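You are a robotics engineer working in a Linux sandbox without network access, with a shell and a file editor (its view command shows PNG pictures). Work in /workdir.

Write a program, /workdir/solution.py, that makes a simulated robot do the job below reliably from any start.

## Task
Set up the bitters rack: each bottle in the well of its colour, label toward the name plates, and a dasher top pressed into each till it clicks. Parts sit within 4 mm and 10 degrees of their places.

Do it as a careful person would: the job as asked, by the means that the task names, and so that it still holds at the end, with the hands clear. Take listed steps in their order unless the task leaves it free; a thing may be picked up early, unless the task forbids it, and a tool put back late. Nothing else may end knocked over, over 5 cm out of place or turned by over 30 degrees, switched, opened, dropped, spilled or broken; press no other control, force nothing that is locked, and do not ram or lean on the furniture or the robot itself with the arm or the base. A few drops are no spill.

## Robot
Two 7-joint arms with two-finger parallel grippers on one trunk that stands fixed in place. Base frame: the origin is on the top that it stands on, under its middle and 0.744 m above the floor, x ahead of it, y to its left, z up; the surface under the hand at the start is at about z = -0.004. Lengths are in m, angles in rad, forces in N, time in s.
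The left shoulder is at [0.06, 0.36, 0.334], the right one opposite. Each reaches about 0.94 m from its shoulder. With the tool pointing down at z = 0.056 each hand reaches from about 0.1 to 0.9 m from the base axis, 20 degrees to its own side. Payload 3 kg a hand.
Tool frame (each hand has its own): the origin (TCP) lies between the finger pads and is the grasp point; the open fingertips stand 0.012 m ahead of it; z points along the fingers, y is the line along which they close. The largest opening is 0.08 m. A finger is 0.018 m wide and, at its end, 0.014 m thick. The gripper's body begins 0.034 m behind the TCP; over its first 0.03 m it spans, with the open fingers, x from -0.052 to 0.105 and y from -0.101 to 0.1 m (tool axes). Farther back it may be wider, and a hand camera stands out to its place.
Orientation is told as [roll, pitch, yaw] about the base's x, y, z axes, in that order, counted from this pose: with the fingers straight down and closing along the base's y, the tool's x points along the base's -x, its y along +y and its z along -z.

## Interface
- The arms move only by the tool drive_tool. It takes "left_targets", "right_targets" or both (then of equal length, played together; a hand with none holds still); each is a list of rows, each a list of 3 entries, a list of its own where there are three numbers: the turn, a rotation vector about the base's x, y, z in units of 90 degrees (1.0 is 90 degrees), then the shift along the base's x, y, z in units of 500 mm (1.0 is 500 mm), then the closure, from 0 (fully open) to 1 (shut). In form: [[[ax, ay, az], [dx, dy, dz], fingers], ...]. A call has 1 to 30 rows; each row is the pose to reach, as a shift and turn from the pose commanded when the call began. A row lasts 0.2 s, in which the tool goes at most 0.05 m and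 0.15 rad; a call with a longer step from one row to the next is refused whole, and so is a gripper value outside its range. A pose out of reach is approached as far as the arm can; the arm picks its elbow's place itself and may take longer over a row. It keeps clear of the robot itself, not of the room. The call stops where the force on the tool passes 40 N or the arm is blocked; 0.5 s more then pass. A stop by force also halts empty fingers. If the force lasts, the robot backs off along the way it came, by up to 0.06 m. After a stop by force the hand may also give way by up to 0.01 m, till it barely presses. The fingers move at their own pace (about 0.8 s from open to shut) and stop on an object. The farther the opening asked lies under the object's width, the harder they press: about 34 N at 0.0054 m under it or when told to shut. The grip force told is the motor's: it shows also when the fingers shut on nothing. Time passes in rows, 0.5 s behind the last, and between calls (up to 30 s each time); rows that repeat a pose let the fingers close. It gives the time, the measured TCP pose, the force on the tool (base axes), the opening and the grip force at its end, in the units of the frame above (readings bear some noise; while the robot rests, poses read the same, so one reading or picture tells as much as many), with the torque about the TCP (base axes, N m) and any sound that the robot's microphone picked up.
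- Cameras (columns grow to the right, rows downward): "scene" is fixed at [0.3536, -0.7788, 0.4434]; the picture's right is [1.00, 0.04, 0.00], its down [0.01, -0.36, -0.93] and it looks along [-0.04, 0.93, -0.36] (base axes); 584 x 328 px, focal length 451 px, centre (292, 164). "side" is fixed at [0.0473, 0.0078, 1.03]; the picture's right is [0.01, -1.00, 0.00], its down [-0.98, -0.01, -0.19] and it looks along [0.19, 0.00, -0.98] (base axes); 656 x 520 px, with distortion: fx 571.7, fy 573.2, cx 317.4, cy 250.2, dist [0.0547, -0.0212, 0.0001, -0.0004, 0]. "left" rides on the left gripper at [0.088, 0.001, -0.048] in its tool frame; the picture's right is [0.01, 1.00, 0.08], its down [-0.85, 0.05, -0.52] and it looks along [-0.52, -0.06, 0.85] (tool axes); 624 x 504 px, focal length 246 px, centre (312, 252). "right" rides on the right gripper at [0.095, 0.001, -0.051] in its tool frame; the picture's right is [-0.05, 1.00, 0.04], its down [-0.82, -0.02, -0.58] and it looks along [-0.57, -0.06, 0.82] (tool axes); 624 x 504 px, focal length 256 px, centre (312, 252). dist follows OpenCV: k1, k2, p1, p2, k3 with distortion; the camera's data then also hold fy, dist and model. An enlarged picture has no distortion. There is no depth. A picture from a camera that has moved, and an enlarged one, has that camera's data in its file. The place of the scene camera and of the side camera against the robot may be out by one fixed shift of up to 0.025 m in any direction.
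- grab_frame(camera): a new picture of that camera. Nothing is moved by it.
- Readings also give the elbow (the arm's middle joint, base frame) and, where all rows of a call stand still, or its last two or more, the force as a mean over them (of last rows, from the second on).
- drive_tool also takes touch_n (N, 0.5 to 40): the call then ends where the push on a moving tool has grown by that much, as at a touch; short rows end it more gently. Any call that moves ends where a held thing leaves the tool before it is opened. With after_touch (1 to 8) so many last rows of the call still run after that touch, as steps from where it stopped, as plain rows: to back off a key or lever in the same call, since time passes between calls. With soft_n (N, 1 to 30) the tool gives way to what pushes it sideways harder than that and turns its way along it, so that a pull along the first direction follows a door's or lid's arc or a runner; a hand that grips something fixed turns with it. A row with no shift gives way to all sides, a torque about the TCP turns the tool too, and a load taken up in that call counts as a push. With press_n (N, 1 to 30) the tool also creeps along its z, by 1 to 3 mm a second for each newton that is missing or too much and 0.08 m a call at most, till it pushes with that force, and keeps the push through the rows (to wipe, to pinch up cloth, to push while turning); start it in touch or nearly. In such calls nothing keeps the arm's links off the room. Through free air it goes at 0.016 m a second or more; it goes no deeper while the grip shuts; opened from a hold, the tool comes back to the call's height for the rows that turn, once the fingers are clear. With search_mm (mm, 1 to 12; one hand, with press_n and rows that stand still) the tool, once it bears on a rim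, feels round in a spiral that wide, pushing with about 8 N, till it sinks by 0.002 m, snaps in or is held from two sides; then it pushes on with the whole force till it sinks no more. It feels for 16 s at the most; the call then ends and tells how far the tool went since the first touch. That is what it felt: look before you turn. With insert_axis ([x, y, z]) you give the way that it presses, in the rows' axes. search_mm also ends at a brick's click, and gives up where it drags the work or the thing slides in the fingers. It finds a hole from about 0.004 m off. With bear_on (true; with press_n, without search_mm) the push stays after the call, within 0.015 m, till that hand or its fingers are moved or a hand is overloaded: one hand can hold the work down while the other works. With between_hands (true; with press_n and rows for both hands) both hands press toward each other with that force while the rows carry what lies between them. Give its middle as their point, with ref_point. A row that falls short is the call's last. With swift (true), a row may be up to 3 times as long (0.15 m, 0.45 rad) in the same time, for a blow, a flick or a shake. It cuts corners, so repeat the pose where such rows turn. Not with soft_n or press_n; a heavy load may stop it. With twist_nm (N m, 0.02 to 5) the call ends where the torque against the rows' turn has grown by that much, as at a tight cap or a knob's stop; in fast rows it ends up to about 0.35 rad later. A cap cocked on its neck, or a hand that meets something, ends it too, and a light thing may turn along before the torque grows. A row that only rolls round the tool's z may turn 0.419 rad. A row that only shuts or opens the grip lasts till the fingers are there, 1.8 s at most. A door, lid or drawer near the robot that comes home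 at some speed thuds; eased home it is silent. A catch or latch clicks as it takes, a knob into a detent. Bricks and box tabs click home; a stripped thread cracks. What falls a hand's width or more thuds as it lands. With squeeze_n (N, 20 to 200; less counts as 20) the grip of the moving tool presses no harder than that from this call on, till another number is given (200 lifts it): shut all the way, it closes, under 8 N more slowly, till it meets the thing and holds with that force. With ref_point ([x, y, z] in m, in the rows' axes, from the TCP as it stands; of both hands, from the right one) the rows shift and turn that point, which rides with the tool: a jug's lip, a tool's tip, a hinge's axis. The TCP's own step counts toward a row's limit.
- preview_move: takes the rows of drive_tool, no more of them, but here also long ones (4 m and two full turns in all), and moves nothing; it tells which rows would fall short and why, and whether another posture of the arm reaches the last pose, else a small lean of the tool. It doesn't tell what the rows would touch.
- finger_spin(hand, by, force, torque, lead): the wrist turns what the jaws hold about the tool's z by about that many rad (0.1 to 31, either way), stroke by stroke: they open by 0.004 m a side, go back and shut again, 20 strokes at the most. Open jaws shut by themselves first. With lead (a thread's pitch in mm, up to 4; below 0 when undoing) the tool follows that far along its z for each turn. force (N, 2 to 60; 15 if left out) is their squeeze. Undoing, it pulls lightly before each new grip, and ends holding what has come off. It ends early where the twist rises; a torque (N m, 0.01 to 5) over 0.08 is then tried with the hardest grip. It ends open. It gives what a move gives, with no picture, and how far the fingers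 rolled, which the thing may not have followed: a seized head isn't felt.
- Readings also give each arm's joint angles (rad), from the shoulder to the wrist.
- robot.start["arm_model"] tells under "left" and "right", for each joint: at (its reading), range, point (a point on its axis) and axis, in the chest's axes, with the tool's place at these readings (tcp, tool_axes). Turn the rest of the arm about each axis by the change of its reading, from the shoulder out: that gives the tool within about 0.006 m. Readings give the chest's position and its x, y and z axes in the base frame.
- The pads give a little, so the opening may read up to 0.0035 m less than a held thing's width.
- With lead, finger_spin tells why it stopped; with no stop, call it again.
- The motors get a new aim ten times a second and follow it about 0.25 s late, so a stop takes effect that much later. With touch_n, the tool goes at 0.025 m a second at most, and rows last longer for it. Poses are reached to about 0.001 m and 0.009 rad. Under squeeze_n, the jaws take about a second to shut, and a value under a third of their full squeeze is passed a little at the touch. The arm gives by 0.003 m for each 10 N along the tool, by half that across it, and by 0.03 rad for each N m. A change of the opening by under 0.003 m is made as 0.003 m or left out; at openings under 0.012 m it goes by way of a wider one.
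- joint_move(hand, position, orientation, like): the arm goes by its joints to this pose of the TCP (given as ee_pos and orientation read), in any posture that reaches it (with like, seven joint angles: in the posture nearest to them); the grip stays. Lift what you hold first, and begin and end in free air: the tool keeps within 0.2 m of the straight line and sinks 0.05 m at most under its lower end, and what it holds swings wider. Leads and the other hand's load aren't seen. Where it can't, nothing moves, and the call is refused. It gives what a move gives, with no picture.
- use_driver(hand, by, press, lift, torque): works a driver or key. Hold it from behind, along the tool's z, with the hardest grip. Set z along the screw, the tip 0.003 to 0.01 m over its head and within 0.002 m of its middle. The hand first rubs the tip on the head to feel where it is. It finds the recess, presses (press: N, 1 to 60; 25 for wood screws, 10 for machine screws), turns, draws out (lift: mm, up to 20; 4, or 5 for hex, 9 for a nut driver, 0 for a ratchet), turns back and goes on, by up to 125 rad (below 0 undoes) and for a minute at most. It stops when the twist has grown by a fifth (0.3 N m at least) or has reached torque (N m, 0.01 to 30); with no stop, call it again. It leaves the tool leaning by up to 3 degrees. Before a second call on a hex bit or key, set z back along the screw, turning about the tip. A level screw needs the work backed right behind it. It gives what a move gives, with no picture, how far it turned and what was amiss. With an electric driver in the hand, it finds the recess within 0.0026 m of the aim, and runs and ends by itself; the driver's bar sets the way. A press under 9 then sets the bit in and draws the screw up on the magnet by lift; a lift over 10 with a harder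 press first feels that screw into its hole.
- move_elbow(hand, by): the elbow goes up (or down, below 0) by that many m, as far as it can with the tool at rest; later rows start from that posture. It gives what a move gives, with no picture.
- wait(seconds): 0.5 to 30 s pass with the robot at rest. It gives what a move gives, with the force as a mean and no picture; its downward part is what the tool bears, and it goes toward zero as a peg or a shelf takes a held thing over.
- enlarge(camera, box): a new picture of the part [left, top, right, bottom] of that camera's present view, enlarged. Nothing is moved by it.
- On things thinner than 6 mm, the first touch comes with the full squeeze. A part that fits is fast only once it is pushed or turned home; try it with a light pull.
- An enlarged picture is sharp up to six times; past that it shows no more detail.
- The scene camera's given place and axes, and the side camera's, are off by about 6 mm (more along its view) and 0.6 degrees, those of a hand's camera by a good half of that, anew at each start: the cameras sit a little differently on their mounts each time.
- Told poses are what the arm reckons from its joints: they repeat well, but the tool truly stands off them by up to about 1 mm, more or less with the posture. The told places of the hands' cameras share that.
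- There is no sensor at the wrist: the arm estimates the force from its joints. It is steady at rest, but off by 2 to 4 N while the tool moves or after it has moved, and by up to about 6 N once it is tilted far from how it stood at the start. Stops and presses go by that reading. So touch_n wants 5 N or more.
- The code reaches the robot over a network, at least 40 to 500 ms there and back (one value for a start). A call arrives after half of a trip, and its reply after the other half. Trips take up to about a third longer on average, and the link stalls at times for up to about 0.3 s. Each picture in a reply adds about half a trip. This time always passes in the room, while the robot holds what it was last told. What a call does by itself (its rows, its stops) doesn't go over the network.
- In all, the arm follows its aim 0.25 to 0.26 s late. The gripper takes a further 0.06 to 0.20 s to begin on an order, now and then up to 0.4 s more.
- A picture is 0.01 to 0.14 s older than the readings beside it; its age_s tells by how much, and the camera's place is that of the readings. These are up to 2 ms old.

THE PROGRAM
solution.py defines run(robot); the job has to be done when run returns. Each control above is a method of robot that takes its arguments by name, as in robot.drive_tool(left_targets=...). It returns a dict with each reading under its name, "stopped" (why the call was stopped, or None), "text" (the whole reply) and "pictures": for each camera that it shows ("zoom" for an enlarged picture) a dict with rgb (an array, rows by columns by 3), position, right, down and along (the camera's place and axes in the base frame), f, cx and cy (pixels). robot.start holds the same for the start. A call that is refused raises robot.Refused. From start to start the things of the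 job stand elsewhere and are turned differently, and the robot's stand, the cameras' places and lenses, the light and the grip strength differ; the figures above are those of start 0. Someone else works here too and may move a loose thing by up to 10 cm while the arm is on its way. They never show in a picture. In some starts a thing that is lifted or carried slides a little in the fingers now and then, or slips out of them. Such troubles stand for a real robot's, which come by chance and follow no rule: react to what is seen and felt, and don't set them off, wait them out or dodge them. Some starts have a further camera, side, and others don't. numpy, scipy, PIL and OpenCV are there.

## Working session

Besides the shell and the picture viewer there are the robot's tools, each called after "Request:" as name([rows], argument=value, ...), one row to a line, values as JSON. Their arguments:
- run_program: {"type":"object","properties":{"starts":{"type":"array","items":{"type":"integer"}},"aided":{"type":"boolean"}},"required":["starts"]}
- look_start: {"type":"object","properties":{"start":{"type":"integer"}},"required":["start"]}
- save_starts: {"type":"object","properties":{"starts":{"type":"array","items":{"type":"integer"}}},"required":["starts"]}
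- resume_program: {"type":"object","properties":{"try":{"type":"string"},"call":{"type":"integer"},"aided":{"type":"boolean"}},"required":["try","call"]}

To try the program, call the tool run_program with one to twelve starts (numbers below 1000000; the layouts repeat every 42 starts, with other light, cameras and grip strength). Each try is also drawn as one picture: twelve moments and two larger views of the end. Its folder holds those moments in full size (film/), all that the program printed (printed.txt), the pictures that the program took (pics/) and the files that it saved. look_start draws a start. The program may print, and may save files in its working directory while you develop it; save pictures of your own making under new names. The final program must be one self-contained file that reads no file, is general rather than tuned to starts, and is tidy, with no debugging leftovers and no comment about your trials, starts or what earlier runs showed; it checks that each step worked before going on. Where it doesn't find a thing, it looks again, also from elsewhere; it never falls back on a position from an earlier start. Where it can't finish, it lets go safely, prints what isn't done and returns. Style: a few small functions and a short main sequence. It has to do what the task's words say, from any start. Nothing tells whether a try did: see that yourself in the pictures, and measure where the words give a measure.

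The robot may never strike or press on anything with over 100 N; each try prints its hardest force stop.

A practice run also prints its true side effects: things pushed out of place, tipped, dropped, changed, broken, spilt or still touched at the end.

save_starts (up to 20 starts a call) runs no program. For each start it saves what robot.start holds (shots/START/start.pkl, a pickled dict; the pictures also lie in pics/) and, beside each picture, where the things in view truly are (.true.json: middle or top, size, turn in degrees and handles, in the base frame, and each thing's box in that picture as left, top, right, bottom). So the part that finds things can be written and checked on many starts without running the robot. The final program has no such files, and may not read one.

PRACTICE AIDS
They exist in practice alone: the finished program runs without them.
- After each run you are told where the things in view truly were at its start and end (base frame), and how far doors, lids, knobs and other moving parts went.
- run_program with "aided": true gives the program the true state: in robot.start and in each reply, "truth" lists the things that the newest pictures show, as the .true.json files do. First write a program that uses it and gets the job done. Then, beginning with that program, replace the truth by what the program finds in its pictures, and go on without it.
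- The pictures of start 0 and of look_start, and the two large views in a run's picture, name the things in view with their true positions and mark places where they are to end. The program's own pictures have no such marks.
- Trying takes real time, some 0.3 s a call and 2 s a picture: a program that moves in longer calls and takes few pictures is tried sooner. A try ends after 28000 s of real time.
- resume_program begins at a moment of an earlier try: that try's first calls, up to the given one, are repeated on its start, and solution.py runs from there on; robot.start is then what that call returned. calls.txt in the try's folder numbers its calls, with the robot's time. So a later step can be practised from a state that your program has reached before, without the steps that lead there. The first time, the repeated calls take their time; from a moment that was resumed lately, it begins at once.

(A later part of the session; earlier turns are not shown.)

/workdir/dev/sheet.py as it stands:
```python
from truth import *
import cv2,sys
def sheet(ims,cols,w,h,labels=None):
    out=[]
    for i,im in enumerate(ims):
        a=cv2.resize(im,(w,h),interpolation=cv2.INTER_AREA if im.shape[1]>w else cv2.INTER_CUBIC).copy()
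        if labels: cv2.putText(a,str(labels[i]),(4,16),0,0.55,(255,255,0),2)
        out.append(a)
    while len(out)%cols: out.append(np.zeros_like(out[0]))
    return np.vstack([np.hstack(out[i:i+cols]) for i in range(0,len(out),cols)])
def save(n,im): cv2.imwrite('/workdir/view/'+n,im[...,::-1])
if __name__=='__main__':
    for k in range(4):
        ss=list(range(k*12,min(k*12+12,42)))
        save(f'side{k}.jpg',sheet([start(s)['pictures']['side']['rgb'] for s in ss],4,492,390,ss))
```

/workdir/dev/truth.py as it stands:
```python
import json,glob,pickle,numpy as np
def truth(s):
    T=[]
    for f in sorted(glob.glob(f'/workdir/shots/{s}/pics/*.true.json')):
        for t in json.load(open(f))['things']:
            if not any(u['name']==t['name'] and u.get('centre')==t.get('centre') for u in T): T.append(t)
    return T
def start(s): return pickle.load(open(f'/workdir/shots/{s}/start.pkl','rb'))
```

View /workdir/view/side0.jpg

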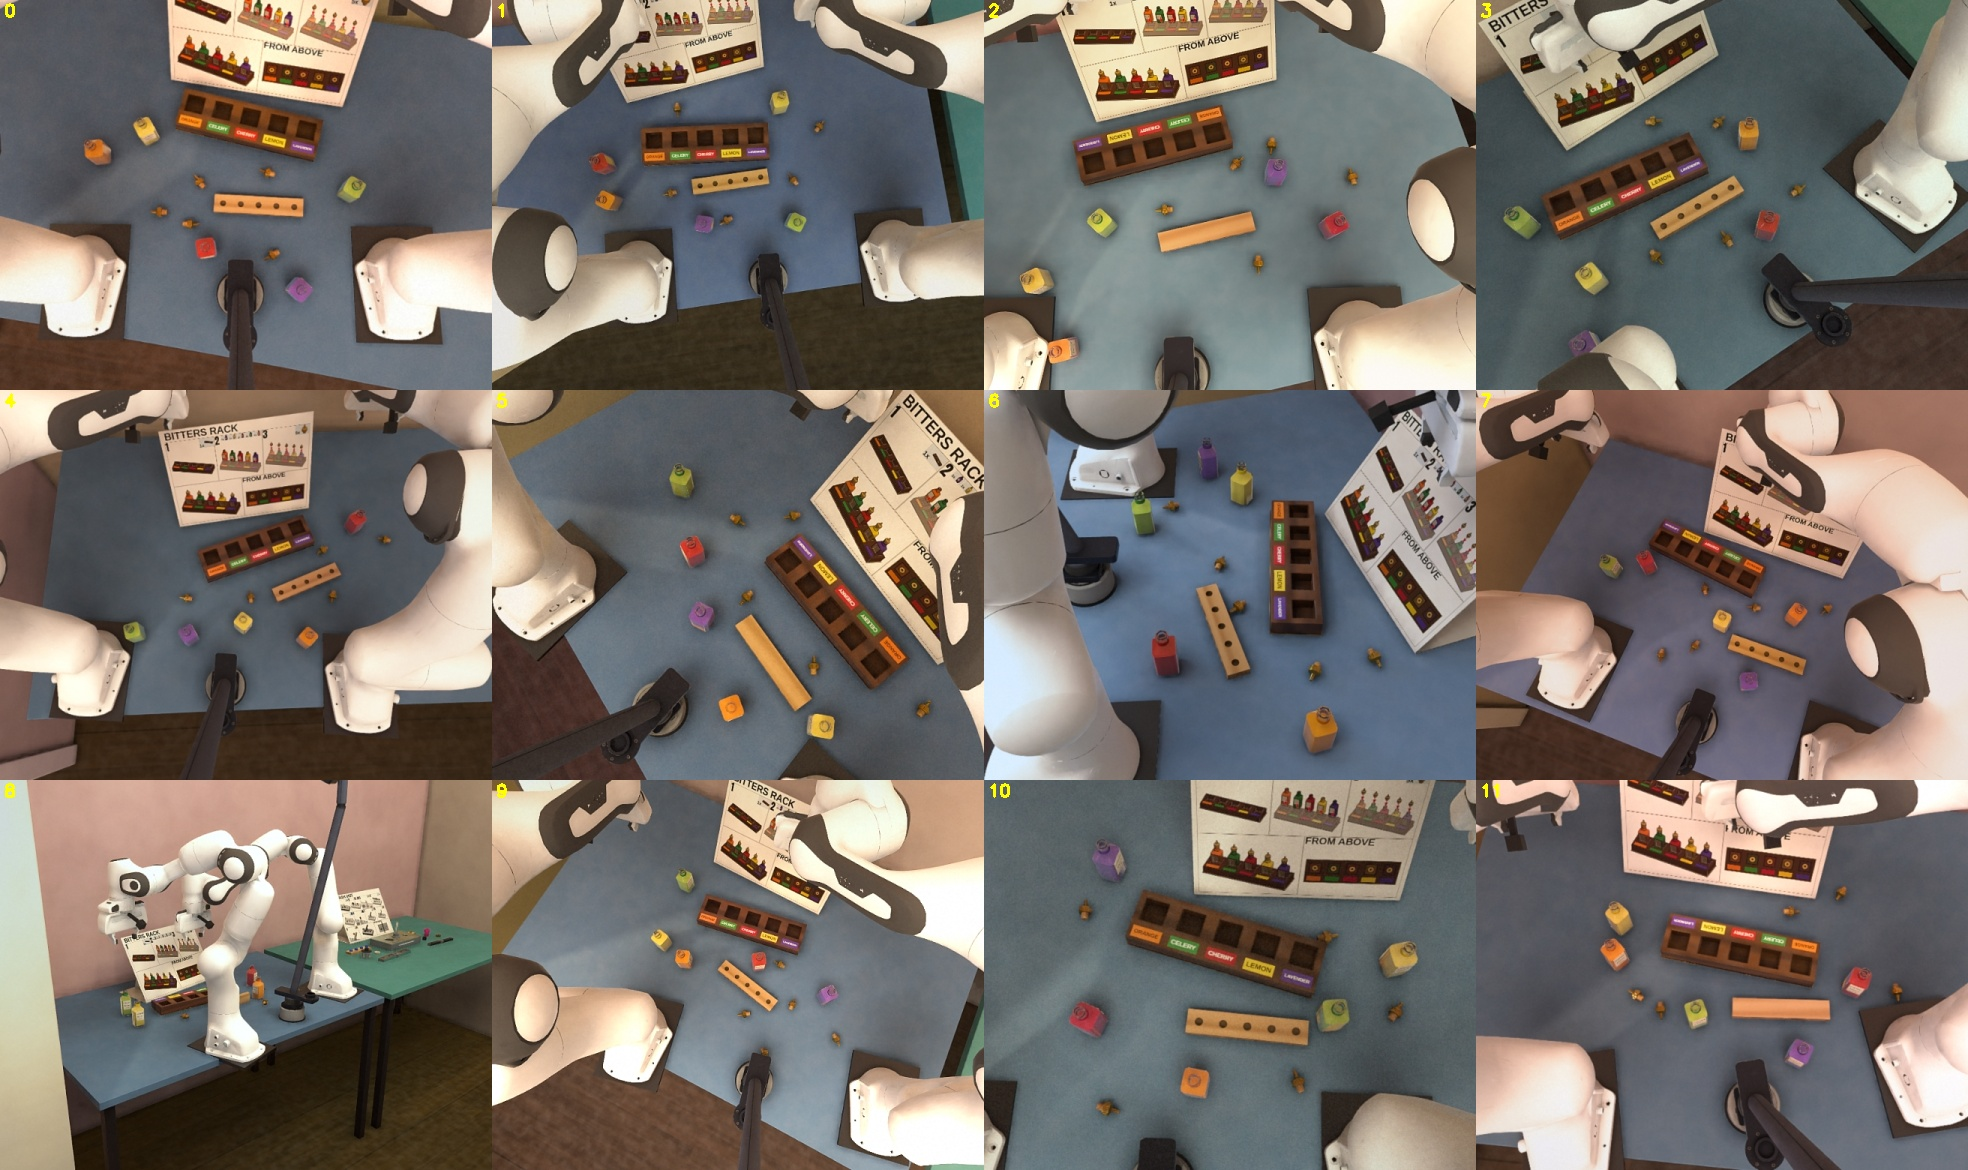

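View /workdir/view/side1.jpg

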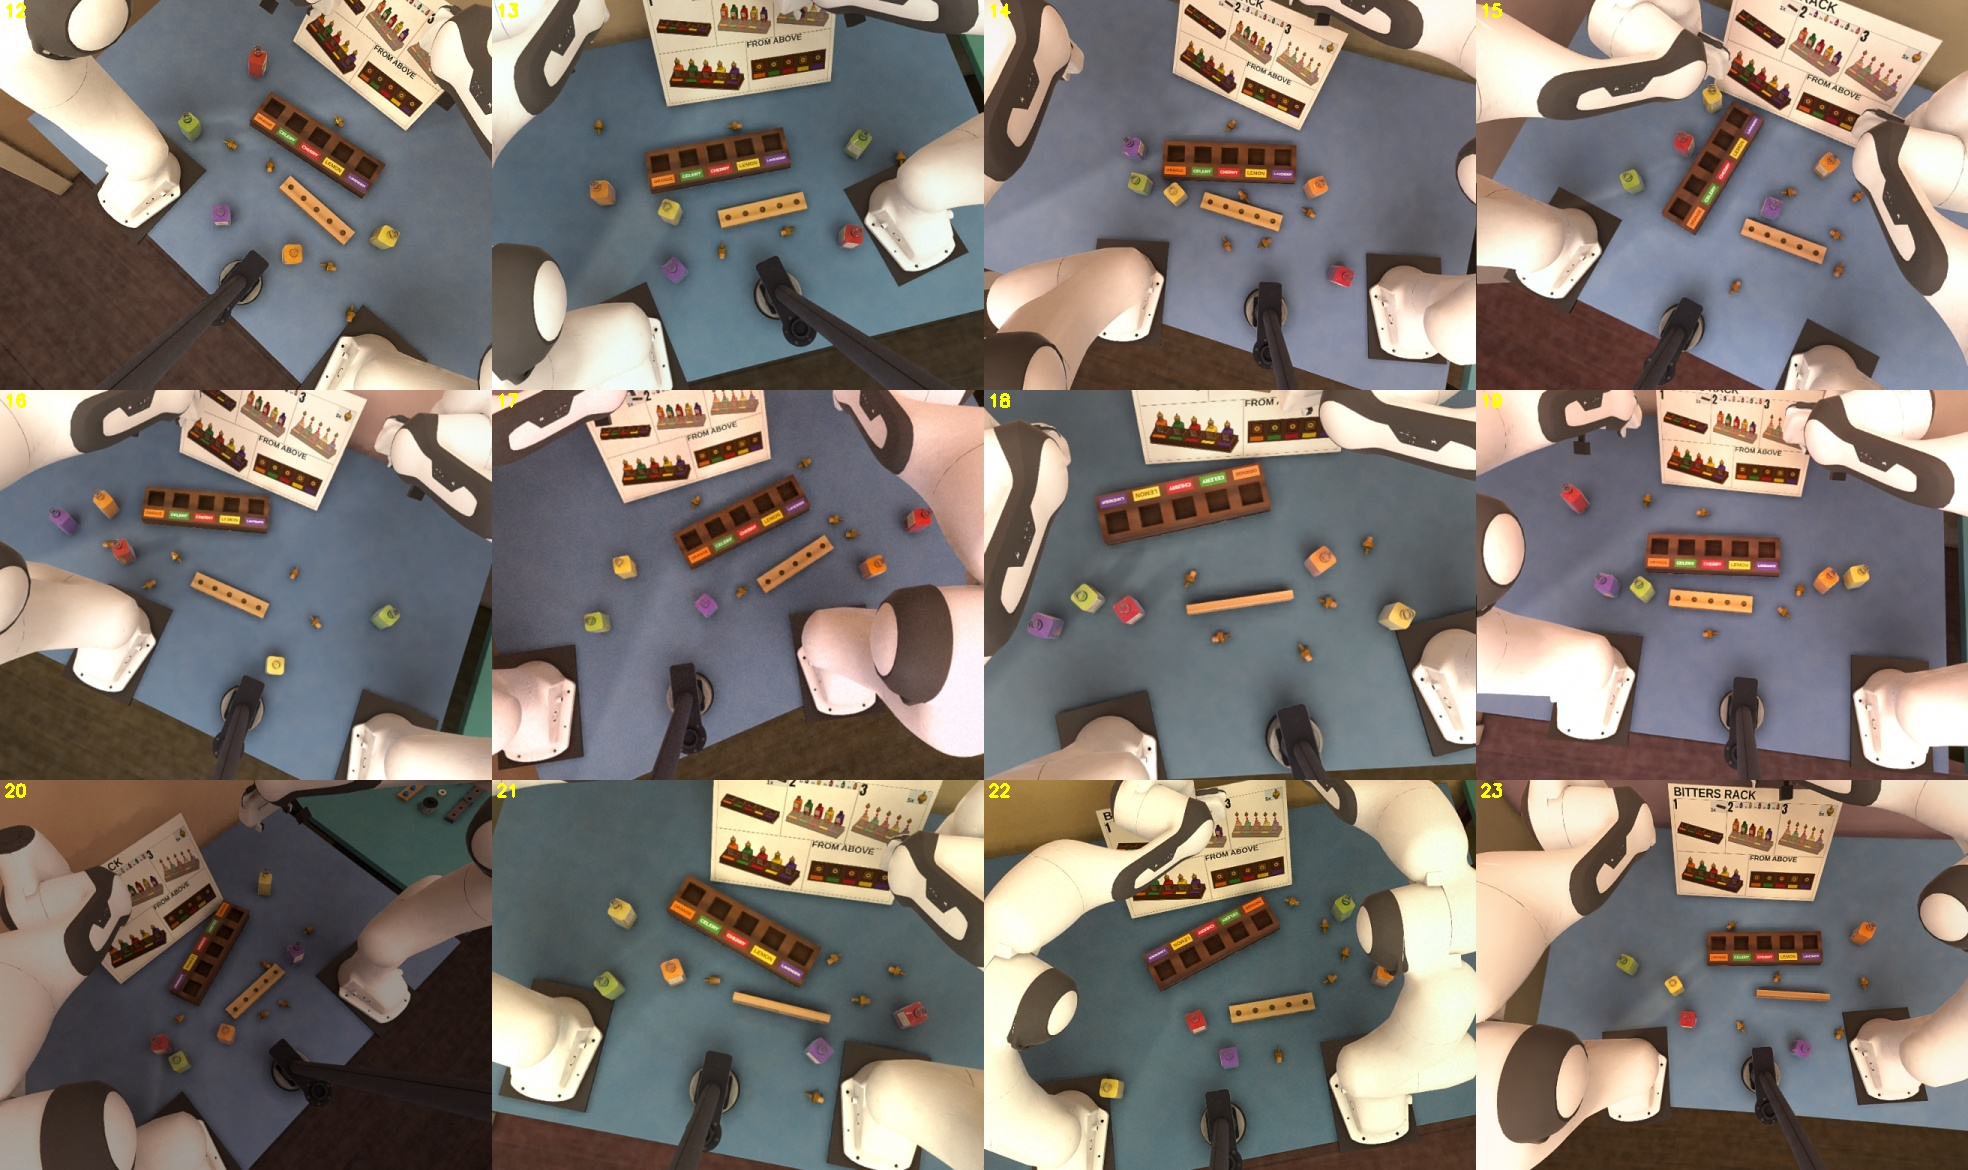

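View /workdir/view/side2.jpg

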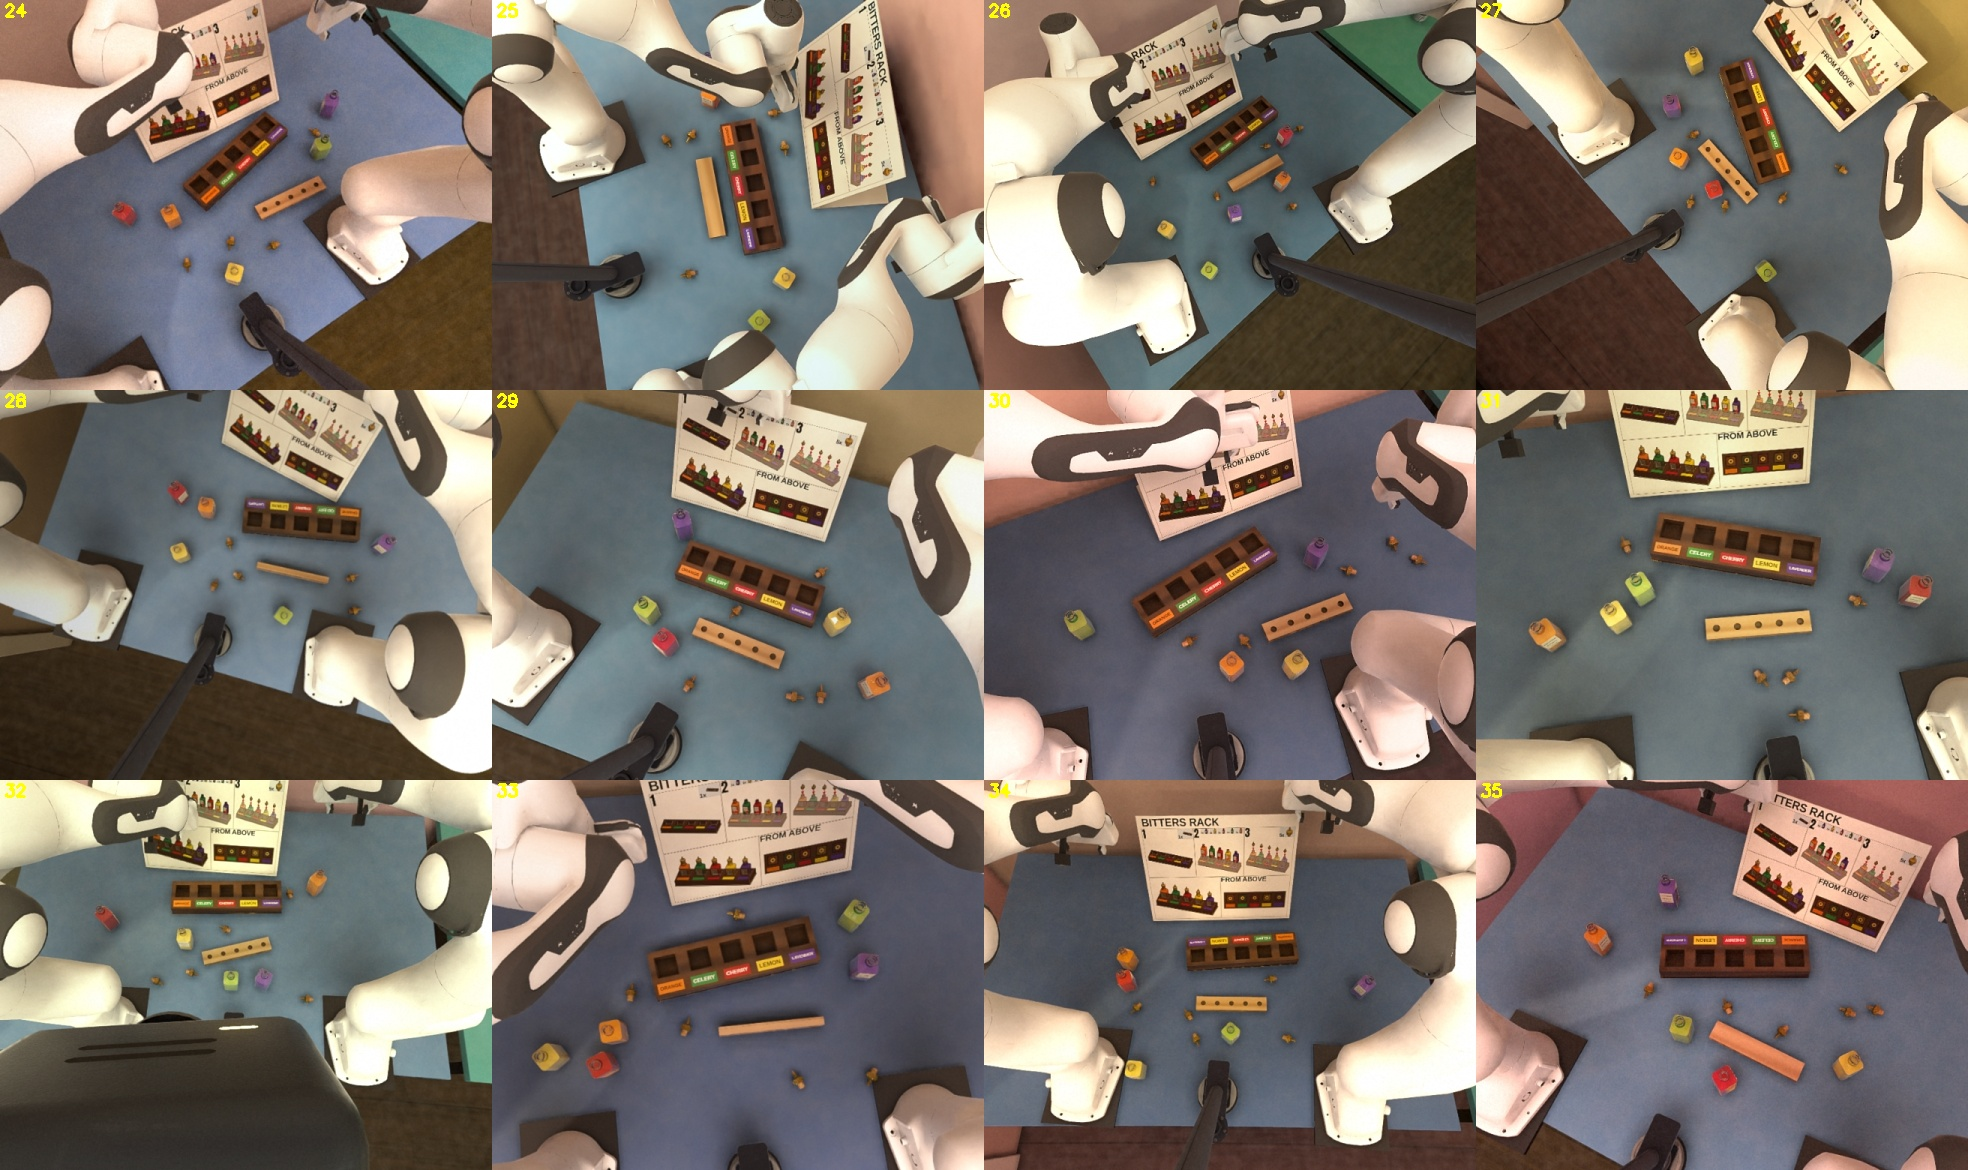

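```bash
cd /workdir/dev && cat >> truth.py <<'E'
import os
def layout(s):
    T=[]
    for k in range(s%42,400,42):
        if os.path.exists(f'/workdir/shots/{k}'):
            for t in truth(k):
                if not any(u['name']==t['name'] and np.linalg.norm(np.array(u['centre'])-t['centre'])<0.015 for u in T): T.append(t)
    return T
E
python3 -c "
import matplotlib
" ; python3 -c "import torch" ; python3 -c "import mujoco"; pip list 2>/dev/null; which gcc g++ cc
cat > plotlay.py <<'E'
from sheet import *
col={'orange':(255,140,0),'celery':(0,200,0),'cherry':(255,0,0),'lemon':(220,220,0),'lavender':(150,0,255)}
ims=[]
names=set()
for s in range(42):
    im=np.full((280,330,3),255,np.uint8)
    P=lambda x,y:(int(165-y*280),int(235-x*280))
    for sy in(1,-1):
        cv2.circle(im,P(.06,.36*sy),int(.075*280),(120,120,120),1)
        cv2.rectangle(im,P(.06-.19,.36*sy-.11),P(.06+.09,.36*sy+.11),(120,120,120),1)
    cv2.circle(im,P(0,0),int(.058*280),(0,0,0),1)
    T=layout(s)
    print(s,len(T),[ (t['tilt']) for t in T], [t['size'][0] for t in T if t['name']=='bitters rack'], T[0]['foot_top_z'][0], [t['foot_top_z'][0] for t in T if 'bottle' in t['name']])
    for t in T:
        names.add(t['name'])
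        c=np.array(t['centre'][:2]);a=np.radians(t['yaw']);R=np.array([[np.cos(a),-np.sin(a)],[np.sin(a),np.cos(a)]])
        pts=[P(*(c+R@(np.array(t['size'][:2])*k/2))) for k in([1,1],[1,-1],[-1,-1],[-1,1])]
        cv2.fillPoly(im,[np.array(pts)],col.get(t['name'].split()[0],(0,0,0) if t['name']=='dasher top' else (170,150,130)))
    ims.append(im)
print(names)
save('lay.png',sheet(ims,7,280,238,list(range(42))))
E
python3 plotlay.py
```

```text
0 13 [0, 0, 0, 0, 0, 0, 91, 91, 91, 91, 91, 0, 0] [0.349] -0.004 [-0.004, -0.004, -0.004, -0.004, -0.004]
1 13 [0, 0, 0, 0, 0, 0, 91, 91, 91, 91, 91, 0, 0] [0.36] -0.006 [-0.006, -0.006, -0.006, -0.006, -0.006]
2 13 [0, 0, 0, 0, 0, 0, 91, 91, 91, 91, 91, 0, 180] [0.339] -0.009 [-0.009, -0.009, -0.009, -0.009, -0.009]
3 13 [0, 0, 0, 0, 0, 0, 91, 91, 91, 91, 91, 0, 0] [0.348] -0.004 [-0.004, -0.004, -0.004, -0.004, -0.004]
4 12 [0, 0, 0, 0, 0, 0, 91, 91, 91, 91, 91, 0] [0.339] -0.005 [-0.005, -0.005, -0.005, -0.005, -0.005]
5 13 [0, 0, 0, 0, 0, 0, 91, 91, 91, 91, 91, 0, 180] [0.35] -0.004 [-0.004, -0.004, -0.004, -0.004, -0.004]
6 13 [0, 0, 0, 0, 0, 0, 91, 91, 91, 91, 91, 0, 0] [0.339] -0.003 [-0.003, -0.003, -0.003, -0.003, -0.003]
7 12 [0, 0, 0, 0, 0, 0, 91, 91, 91, 91, 91, 0] [0.354] -0.006 [-0.006, -0.006, -0.006, -0.006, -0.006]
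8 13 [0, 0, 0, 0, 0, 0, 91, 91, 91, 91, 91, 0, 90] [0.341] -0.003 [-0.003, -0.003, -0.003, -0.003, -0.003]
9 13 [0, 0, 0, 0, 0, 0, 91, 91, 91, 91, 91, 0, 0] [0.34] -0.01 [-0.01, -0.01, -0.01, -0.01, -0.01]
10 13 [0, 0, 0, 0, 0, 0, 91, 91, 91, 91, 91, 0, 0] [0.353] -0.004 [-0.004, -0.004, -0.004, -0.004, -0.004]
11 13 [0, 0, 0, 0, 0, 0, 91, 91, 91, 91, 91, 0, 180] [0.339] -0.008 [-0.008, -0.008, -0.008, -0.008, -0.008]
12 13 [0, 0, 0, 0, 0, 0, 91, 91, 91, 91, 91, 0, 0] [0.36] -0.004 [-0.004, -0.004, -0.004, -0.004, -0.004]
13 12 [0, 0, 0, 0, 0, 0, 91, 91, 91, 91, 91, 0] [0.35] -0.001 [-0.001, -0.001, -0.001, -0.001, -0.001]
14 13 [0, 0, 0, 0, 0, 0, 91, 91, 91, 91, 91, 0, 0] [0.361] -0.004 [-0.004, -0.004, -0.004, -0.004, -0.004]
15 13 [0, 0, 0, 0, 0, 0, 91, 91, 91, 91, 91, 0, 0] [0.351] 0.0 [0.0, 0.0, 0.0, 0.0, 0.0]
16 13 [0, 0, 0, 0, 0, 0, 91, 91, 91, 91, 91, 0, 0] [0.346] -0.005 [-0.005, -0.005, -0.005, -0.005, -0.005]
17 13 [0, 0, 0, 0, 0, 0, 91, 91, 91, 91, 91, 0, 0] [0.337] -0.006 [-0.006, -0.006, -0.006, -0.006, -0.006]
18 13 [0, 0, 0, 0, 0, 0, 91, 91, 91, 91, 91, 0, 90] [0.356] -0.009 [-0.009, -0.009, -0.009, -0.009, -0.009]
19 12 [0, 0, 0, 0, 0, 0, 91, 91, 91, 91, 91, 0] [0.35] -0.008 [-0.008, -0.008, -0.008, -0.008, -0.008]
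20 12 [0, 0, 0, 0, 0, 0, 91, 91, 91, 91, 91, 0] [0.357] -0.007 [-0.007, -0.007, -0.007, -0.007, -0.007]
21 13 [0, 0, 0, 0, 0, 0, 91, 91, 91, 91, 91, 0, 90] [0.353] -0.009 [-0.009, -0.009, -0.009, -0.009, -0.009]
22 12 [0, 0, 0, 0, 0, 0, 91, 91, 91, 91, 91, 0] [0.347] -0.006 [-0.006, -0.006, -0.006, -0.006, -0.006]
23 12 [0, 0, 0, 0, 0, 0, 91, 91, 91, 91, 91, 0] [0.348] -0.002 [-0.002, -0.002, -0.002, -0.002, -0.002]
24 12 [0, 0, 0, 0, 0, 0, 91, 91, 91, 91, 91, 0] [0.352] -0.006 [-0.006, -0.006, -0.006, -0.006, -0.006]
25 13 [0, 0, 0, 0, 0, 0, 91, 91, 91, 91, 91, 0, 180] [0.35] -0.005 [-0.005, -0.005, -0.005, -0.005, -0.005]
26 13 [0, 0, 0, 0, 0, 0, 91, 91, 91, 91, 91, 0, 180] [0.347] -0.001 [-0.001, -0.001, -0.001, -0.001, -0.001]
27 12 [0, 0, 0, 0, 0, 0, 91, 91, 91, 91, 91, 0] [0.361] -0.004 [-0.004, -0.004, -0.004, -0.004, -0.004]
28 12 [0, 0, 0, 0, 0, 0, 91, 91, 91, 91, 91, 0] [0.351] -0.004 [-0.004, -0.004, -0.004, -0.004, -0.004]
29 12 [0, 0, 0, 0, 0, 0, 91, 91, 91, 91, 91, 0] [0.352] -0.005 [-0.005, -0.005, -0.005, -0.005, -0.005]
30 13 [0, 0, 0, 0, 0, 0, 91, 91, 91, 91, 91, 0, 0] [0.352] -0.006 [-0.006, -0.006, -0.006, -0.006, -0.006]
31 12 [0, 0, 0, 0, 0, 0, 91, 91, 91, 91, 91, 0] [0.346] -0.007 [-0.007, -0.007, -0.007, -0.007, -0.007]
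32 13 [0, 0, 0, 0, 0, 0, 91, 91, 91, 91, 91, 0, 0] [0.354] -0.001 [-0.001, -0.001, -0.001, -0.001, -0.001]
33 12 [0, 0, 0, 0, 0, 0, 91, 91, 91, 91, 91, 0] [0.35] -0.004 [-0.004, -0.004, -0.004, -0.004, -0.004]
34 12 [0, 0, 0, 0, 0, 0, 91, 91, 91, 91, 91, 0] [0.344] -0.006 [-0.006, -0.006, -0.006, -0.006, -0.006]
35 12 [0, 0, 0, 0, 0, 0, 91, 91, 91, 91, 91, 0] [0.358] -0.005 [-0.005, -0.005, -0.005, -0.005, -0.005]
36 13 [0, 0, 0, 0, 0, 0, 91, 91, 91, 91, 91, 0, 0] [0.353] -0.003 [-0.003, -0.003, -0.003, -0.003, -0.003]
37 12 [0, 0, 0, 0, 0, 0, 91, 91, 91, 91, 91, 0] [0.353] -0.009 [-0.009, -0.009, -0.009, -0.009, -0.009]
38 12 [0, 0, 0, 0, 0, 0, 91, 91, 91, 91, 91, 0] [0.363] -0.002 [-0.002, -0.002, -0.002, -0.002, -0.002]
39 12 [0, 0, 0, 0, 0, 0, 91, 91, 91, 91, 91, 0] [0.353] -0.009 [-0.009, -0.009, -0.009, -0.009, -0.009]
40 13 [0, 0, 0, 0, 0, 0, 91, 91, 91, 91, 91, 0, 90] [0.353] -0.002 [-0.002, -0.002, -0.002, -0.002, -0.002]
41 12 [0, 0, 0, 0, 0, 0, 91, 91, 91, 91, 91, 0] [0.348] -0.002 [-0.002, -0.002, -0.002, -0.002, -0.002]
{'lemon bitters bottle', 'orange bitters bottle', 'dasher block', 'cherry bitters bottle', 'celery bitters bottle', 'lavender bitters bottle', 'dasher top', 'leaflet', 'bitters rack'}Traceback (most recent call last):
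  File "<string>", line 2, in <module>
    import matplotlib
ModuleNotFoundError: No module named 'matplotlib'
Traceback (most recent call last):
  File "<string>", line 1, in <module>
    import torch
ModuleNotFoundError: No module named 'torch'
which: no gcc in (/usr/local/sbin:/usr/local/bin:/usr/sbin:/usr/bin:/sbin:/bin)
which: no g++ in (/usr/local/sbin:/usr/local/bin:/usr/sbin:/usr/bin:/sbin:/bin)
which: no cc in (/usr/local/sbin:/usr/local/bin:/usr/sbin:/usr/bin:/sbin:/bin)
```

View /workdir/view/lay.png

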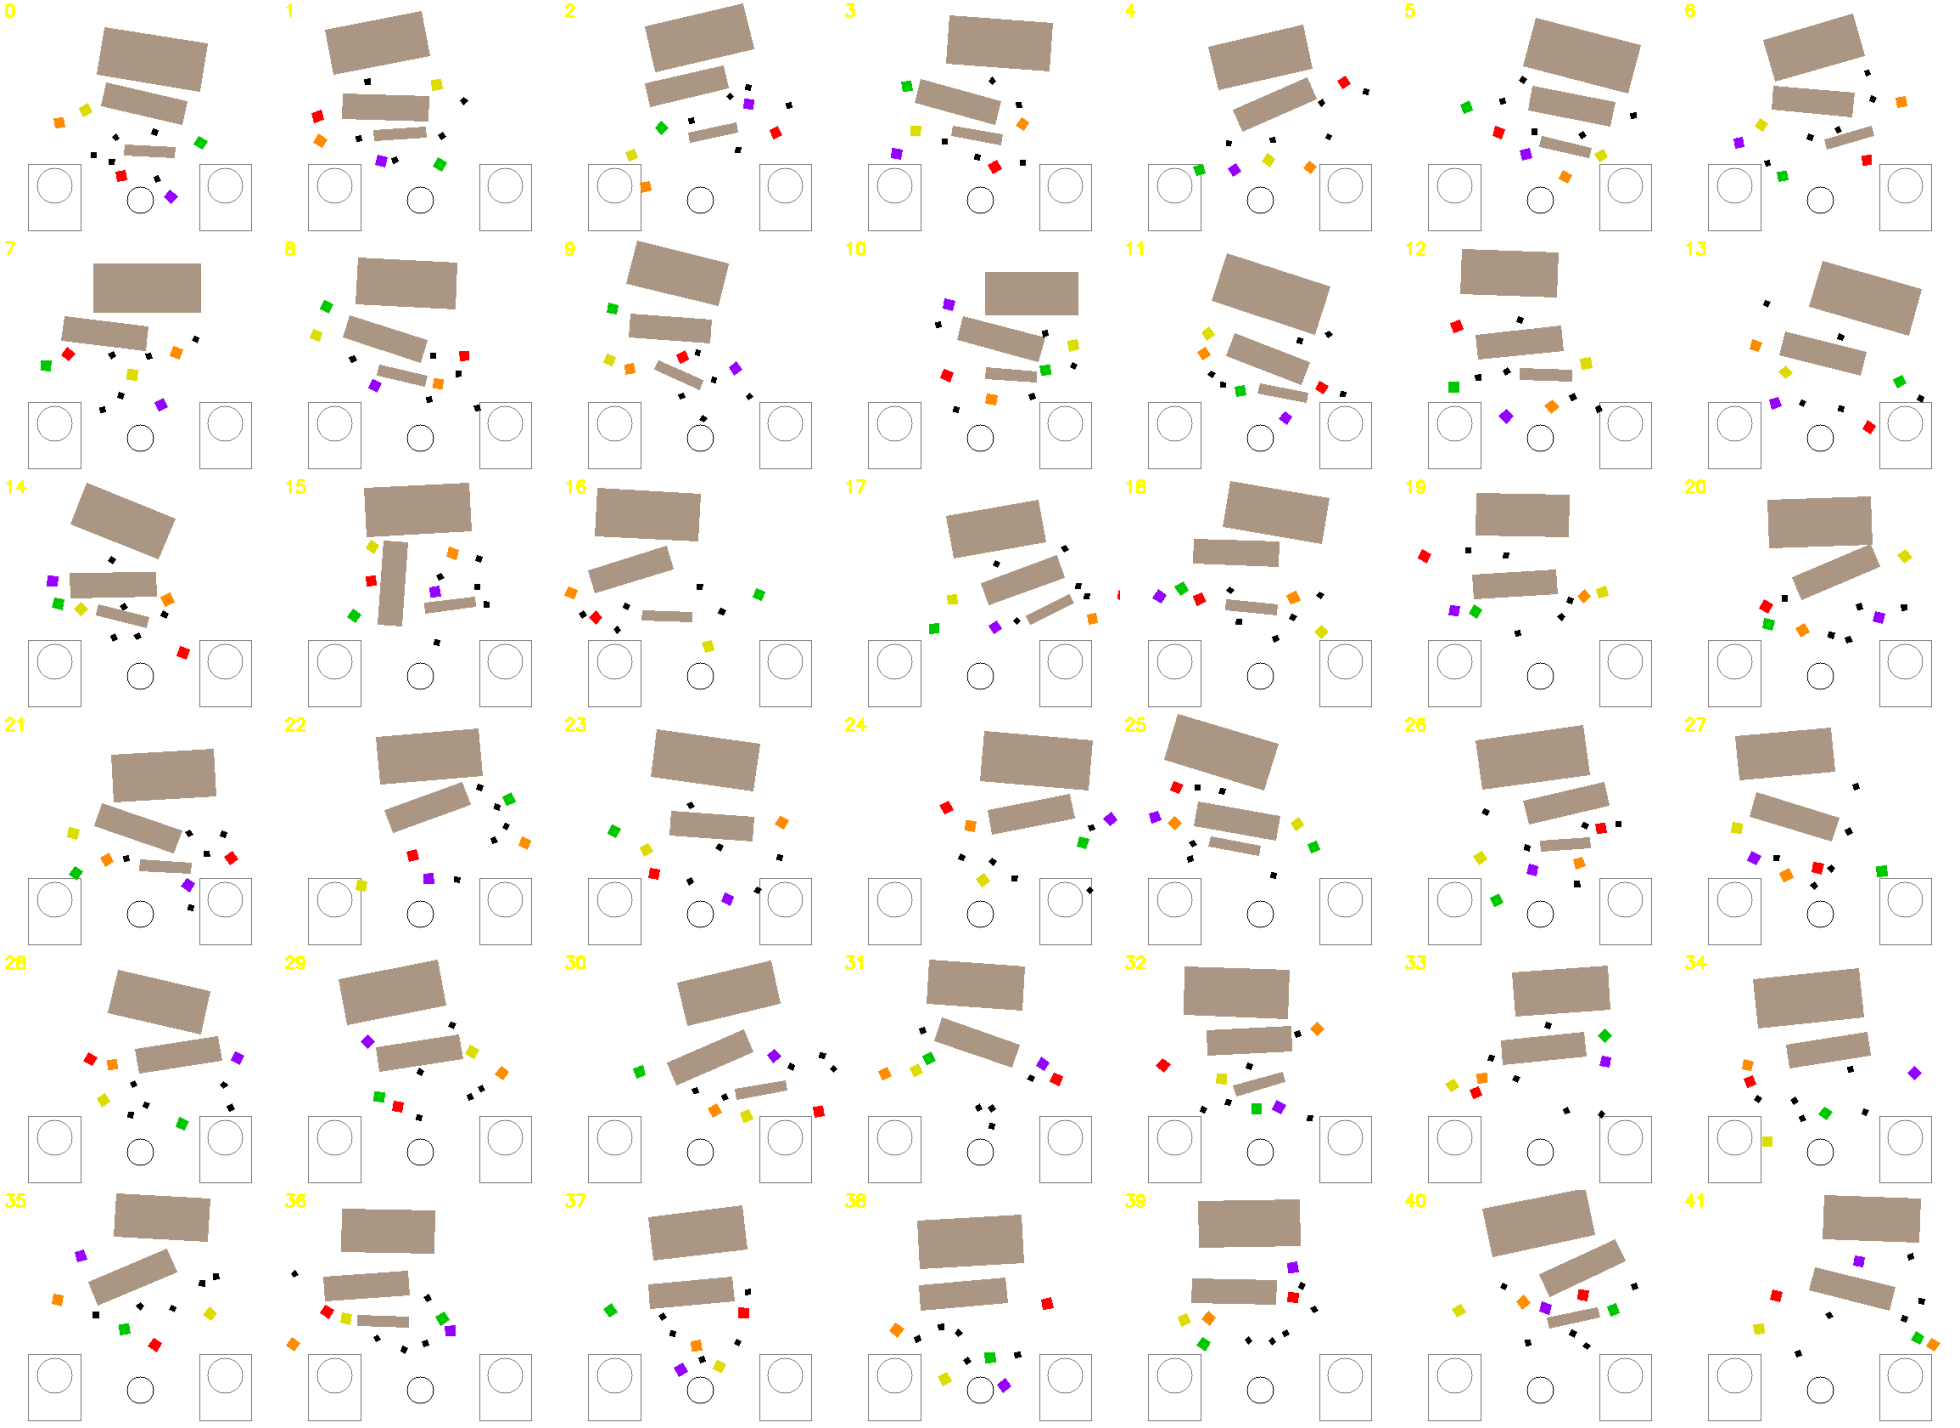

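```bash
cd /workdir && cat > solution.py <<'E'
import numpy as np, time
from scipy.spatial.transform import Rotation as Rot
R0=np.diag([-1.,1,-1])
def run(robot):
    S=dict(robot.start)
    print([a for a in dir(robot) if not a.startswith('_')])
    def pose(h): return np.array(S[h+'_ee_pos']), Rot.from_euler('xyz',S[h+'_orientation']).as_matrix()@R0
    def move(h,p,R,g=0,**k):
        p0,Ra=pose(h); d=np.array(p)-p0; w=Rot.from_matrix(R@Ra.T).as_rotvec()
        n=int(max(np.linalg.norm(d)/.045,np.linalg.norm(w)/.14))+1
        rows=[[list(w*(i/n)/(np.pi/2)),list(d*(i/n)/.5),g] for i in range(1,n+1)]
        t=time.time()
        r=robot.drive_tool(**{h+'_targets':rows},**k); S.update(r); print(time.time()-t,list(r),list(r['pictures'])); print(r['text'])
    def zoom(cam,c,P,half):
        d=np.array(P)-c['position']; z=d@c['along']; u=c['cx']+c['f']*(d@c['right'])/z; v=c['cy']+c['f']*(d@c['down'])/z
        t=time.time()
        r=robot.enlarge(camera=cam,box=[int(u-half),int(v-half),int(u+half),int(v+half)])
        print(time.time()-t,[int(u-half),int(v-half),int(u+half),int(v+half)],r['text'],{a:(b.shape if a=='rgb' else b) for a,b in r['pictures']['zoom'].items()})
    T=robot.start['truth']
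    c=robot.start['pictures']['scene']
    zoom('scene',c,[0.239,-0.256,0.048],40)
    zoom('scene',c,[0.087,-0.072,0.007],30)
    c=robot.start['pictures']['side']
    zoom('side',c,[0.403,-0.018,0.015],105)
    zoom('side',c,[0.18,0.16,0.015],50)
    move('left',[.3,.2,.32],R0)
    r=robot.grab_frame(camera='left'); print(r['text'],list(r))
    print(robot.preview_move(left_targets=[[[0,0,0],[0,0,-.3],0],[[0,0,0],[-.5,0.2,-.3],0]]))
    move('left',[.29,.10,.13],R0)
    c=robot.grab_frame(camera='left')['pictures']['left']
    zoom('left',c,[0.262,0.102,0.007],50)
    zoom('left',c,[0.377,0.228,0.06],80)
    zoom('left',c,[0.42,0.1,0.03],80)
    robot.grab_frame(camera='scene')
    zoom('scene',robot.start['pictures']['scene'],[.27,.1,.2],70)
    move('left',[.29,.10,.2],Rot.from_euler('z',np.pi/2).as_matrix()@R0,0.5)
    zoom('scene',robot.start['pictures']['scene'],[.29,.1,.27],70)
    c=robot.grab_frame(camera='left')['pictures']['left']
E
python3 -c "import mujoco; print(mujoco.__version__)"; python3 --version
```

```text
3.10.0
Python 3.13.15
```

Request:
run_program(starts=[0], aided=true)

```text
start 0: the program crashed; ended at 0 s after 1 calls; force stops 0; side effects: none; picture: runs/004_start0/film.png
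truly, at the start (base frame, m): bitters rack middle [0.403, -0.018, 0.015], turned -103.0 degrees; orange bitters bottle middle [0.324, 0.339, 0.048], turned -173.0 degrees; celery bitters bottle middle [0.239, -0.256, 0.048], turned -32.0 degrees; cherry bitters bottle middle [0.1, 0.078, 0.048], turned -80.0 degrees; lemon bitters bottle middle [0.377, 0.228, 0.048], turned -62.0 degrees; lavender bitters bottle middle [0.012, -0.129, 0.048], turned 47.0 degrees; dasher top middle [0.262, 0.102, 0.007], turned 40.0 degrees; dasher top middle [0.187, 0.195, 0.007], turned 89.0 degrees; dasher top middle [0.159, 0.118, 0.007], turned -92.0 degrees; dasher top middle [0.087, -0.072, 0.007], turned -158.0 degrees; dasher top middle [0.285, -0.062, 0.007], turned 73.0 degrees; leaflet middle [0.59, -0.052, 0.134], turned -99.0 degrees
truly, at the end (base frame, m): bitters rack middle [0.403, -0.018, 0.015], turned -103.0 degrees; orange bitters bottle middle [0.324, 0.339, 0.048], turned -173.0 degrees; celery bitters bottle middle [0.239, -0.256, 0.048], turned -32.0 degrees; cherry bitters bottle middle [0.1, 0.078, 0.048], turned -80.0 degrees; lemon bitters bottle middle [0.377, 0.228, 0.048], turned -62.0 degrees; lavender bitters bottle middle [0.012, -0.129, 0.048], turned 47.0 degrees; dasher top middle [0.262, 0.102, 0.007], turned 40.0 degrees; dasher top middle [0.187, 0.195, 0.007], turned 89.0 degrees; dasher top middle [0.159, 0.118, 0.007], turned -92.0 degrees; dasher top middle [0.087, -0.072, 0.007], turned -158.0 degrees; dasher top middle [0.285, -0.062, 0.007], turned 73.0 degrees; leaflet middle [0.59, -0.052, 0.134], turned -99.0 degrees
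['Refused', 'start']
Traceback (most recent call last):
  File "solution.py", line 21, in run
    zoom('scene',c,[0.239,-0.256,0.048],40)
    ~~~~^^^^^^^^^^^^^^^^^^^^^^^^^^^^^^^^^^^
  File "solution.py", line 17, in zoom
    r=robot.enlarge(camera=cam,box=[int(u-half),int(v-half),int(u+half),int(v+half)])
Refused: 331 is not a number from 0 to 328
```

```bash
cd /workdir && python3 - <<'E'
s=open('solution.py').read()
s=s.replace("        t=time.time()\n        r=robot.enlarge","        H,W=c['rgb'].shape[:2]; u=np.clip(u,half,W-half); v=np.clip(v,half,H-half)\n        t=time.time()\n        r=robot.enlarge")
open('solution.py','w').write(s)
E
```

```text
(no output)
```

Request:
run_program(starts=[0], aided=true)

```text
start 0: the program ran to its end; ended at 18 s after 17 calls; force stops 0; side effects: none; picture: runs/005_start0/film.png
truly, at the start (base frame, m): bitters rack middle [0.403, -0.018, 0.015], turned -103.0 degrees; orange bitters bottle middle [0.324, 0.339, 0.048], turned -173.0 degrees; celery bitters bottle middle [0.239, -0.256, 0.048], turned -32.0 degrees; cherry bitters bottle middle [0.1, 0.078, 0.048], turned -80.0 degrees; lemon bitters bottle middle [0.377, 0.228, 0.048], turned -62.0 degrees; lavender bitters bottle middle [0.012, -0.129, 0.048], turned 47.0 degrees; dasher top middle [0.262, 0.102, 0.007], turned 40.0 degrees; dasher top middle [0.187, 0.195, 0.007], turned 89.0 degrees; dasher top middle [0.159, 0.118, 0.007], turned -92.0 degrees; dasher top middle [0.087, -0.072, 0.007], turned -158.0 degrees; dasher top middle [0.285, -0.062, 0.007], turned 73.0 degrees; leaflet middle [0.59, -0.052, 0.134], turned -99.0 degrees
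truly, at the end (base frame, m): bitters rack middle [0.403, -0.018, 0.015], turned -103.0 degrees; orange bitters bottle middle [0.324, 0.339, 0.048], turned -173.0 degrees; celery bitters bottle middle [0.239, -0.256, 0.048], turned -32.0 degrees; cherry bitters bottle middle [0.1, 0.078, 0.048], turned -80.0 degrees; lemon bitters bottle middle [0.377, 0.228, 0.048], turned -62.0 degrees; lavender bitters bottle middle [0.012, -0.129, 0.048], turned 47.0 degrees; dasher top middle [0.262, 0.102, 0.007], turned 40.0 degrees; dasher top middle [0.187, 0.195, 0.007], turned 89.0 degrees; dasher top middle [0.159, 0.118, 0.007], turned -92.0 degrees; dasher top middle [0.087, -0.072, 0.007], turned -158.0 degrees; dasher top middle [0.285, -0.062, 0.007], turned 73.0 degrees; dasher block middle [0.204, -0.042, 0.004], turned -93.0 degrees; leaflet middle [0.59, -0.052, 0.134], turned -99.0 degrees
sition': array([0.2012, 0.1018, 0.1791]), 'right': array([-0.0127,  0.9971, -0.075 ]), 'down': array([0.8523, 0.0501, 0.5206]), 'along': array([ 0.5229, -0.0574, -0.8505]), 'f': 775.6, 'cx': -239.2, 'cy': -138.6, 'age_s': 0.033, 'rgb': (504, 624, 3)}
0.6045622825622559 [238, 282, 398, 442] 3.15 times; it has an f, cx and cy of its own {'position': array([0.2012, 0.1018, 0.1791]), 'right': array([-0.0126,  0.9971, -0.075 ]), 'down': array([0.8523, 0.05  , 0.5206]), 'along': array([ 0.5229, -0.0574, -0.8505]), 'f': 775.6, 'cx': 293.1, 'cy': -94.5, 'age_s': 0.049, 'rgb': (504, 624, 3)}
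0.5670700073242188 [198, 49, 338, 189] 2.34 times; it has an f, cx and cy of its own {'position': array([ 0.3536, -0.7788,  0.4434]), 'right': array([0.9992, 0.0412, 0.    ]), 'down': array([ 0.0148, -0.36  , -0.9328]), 'along': array([-0.0384,  0.932 , -0.3603]), 'f': 1055.7, 'cx': 348.2, 'cy': 269.4, 'age_s': 0.102, 'rgb': (328, 584, 3)}
1.542151927947998 ['stopped', 'text', 'time', 'left_ee_pos', 'left_orientation', 'left_contact_force', 'left_ft_torque', 'left_width', 'left_finger_force', 'left_joint angles', 'left_elbow', 'right_ee_pos', 'right_orientation', 'right_contact_force', 'right_ft_torque', 'right_width', 'right_finger_force', 'right_joint angles', 'right_elbow', "left joints allow a turn about the tool's z of", 'chest position', 'chest axes', 'truth', 'pictures'] []
time: 16.0
left_ee_pos: [0.2898, 0.1, 0.2]
left_orientation: [-0.004, 0.0, 1.573]
left_contact_force: [0.0, 0.5, -0.3]
left_ft_torque: [-0.1, 0.08, 0.05]
left_width: 0.0399
left_finger_force: 0.1
left_joint angles: [0.133, -0.522, 0.808, 2.838, 0.548, 0.757, 2.026]
left_elbow: [-0.0551, 0.315, 0.636]
right_ee_pos: [0.5658, -0.2519, 0.3132]
right_orientation: [-0.002, 0.001, 0.004]
right_contact_force: [-0.8, 0.0, 2.1]
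right_ft_torque: [0.04, -0.17, 0.09]
right_width: 0.0802
right_finger_force: 0.1
right_joint angles: [0.099, -0.07, 0.11, 2.201, 0.007, 1.011, 0.202]
right_elbow: [0.1188, -0.345, 0.655]
left joints allow a turn about the tool's z of: [6.283, -0.349]
chest position: [-0.0001, 0.0, 0.3338]
chest axes: [[1.0, 0.0, 0.0], [0.0, 1.0, 0.0], [0.0, 0.0, 1.0]]
0.5090343952178955 [208, 14, 348, 154] 2.34 times; it has an f, cx and cy of its own {'position': array([ 0.3536, -0.7788,  0.4434]), 'right': array([0.9992, 0.0412, 0.    ]), 'down': array([ 0.0148, -0.36  , -0.9328]), 'along': array([-0.0384,  0.932 , -0.3603]), 'f': 1055.7, 'cx': 324.8, 'cy': 351.4, 'age_s': 0.115, 'rgb': (328, 584, 3)}
```

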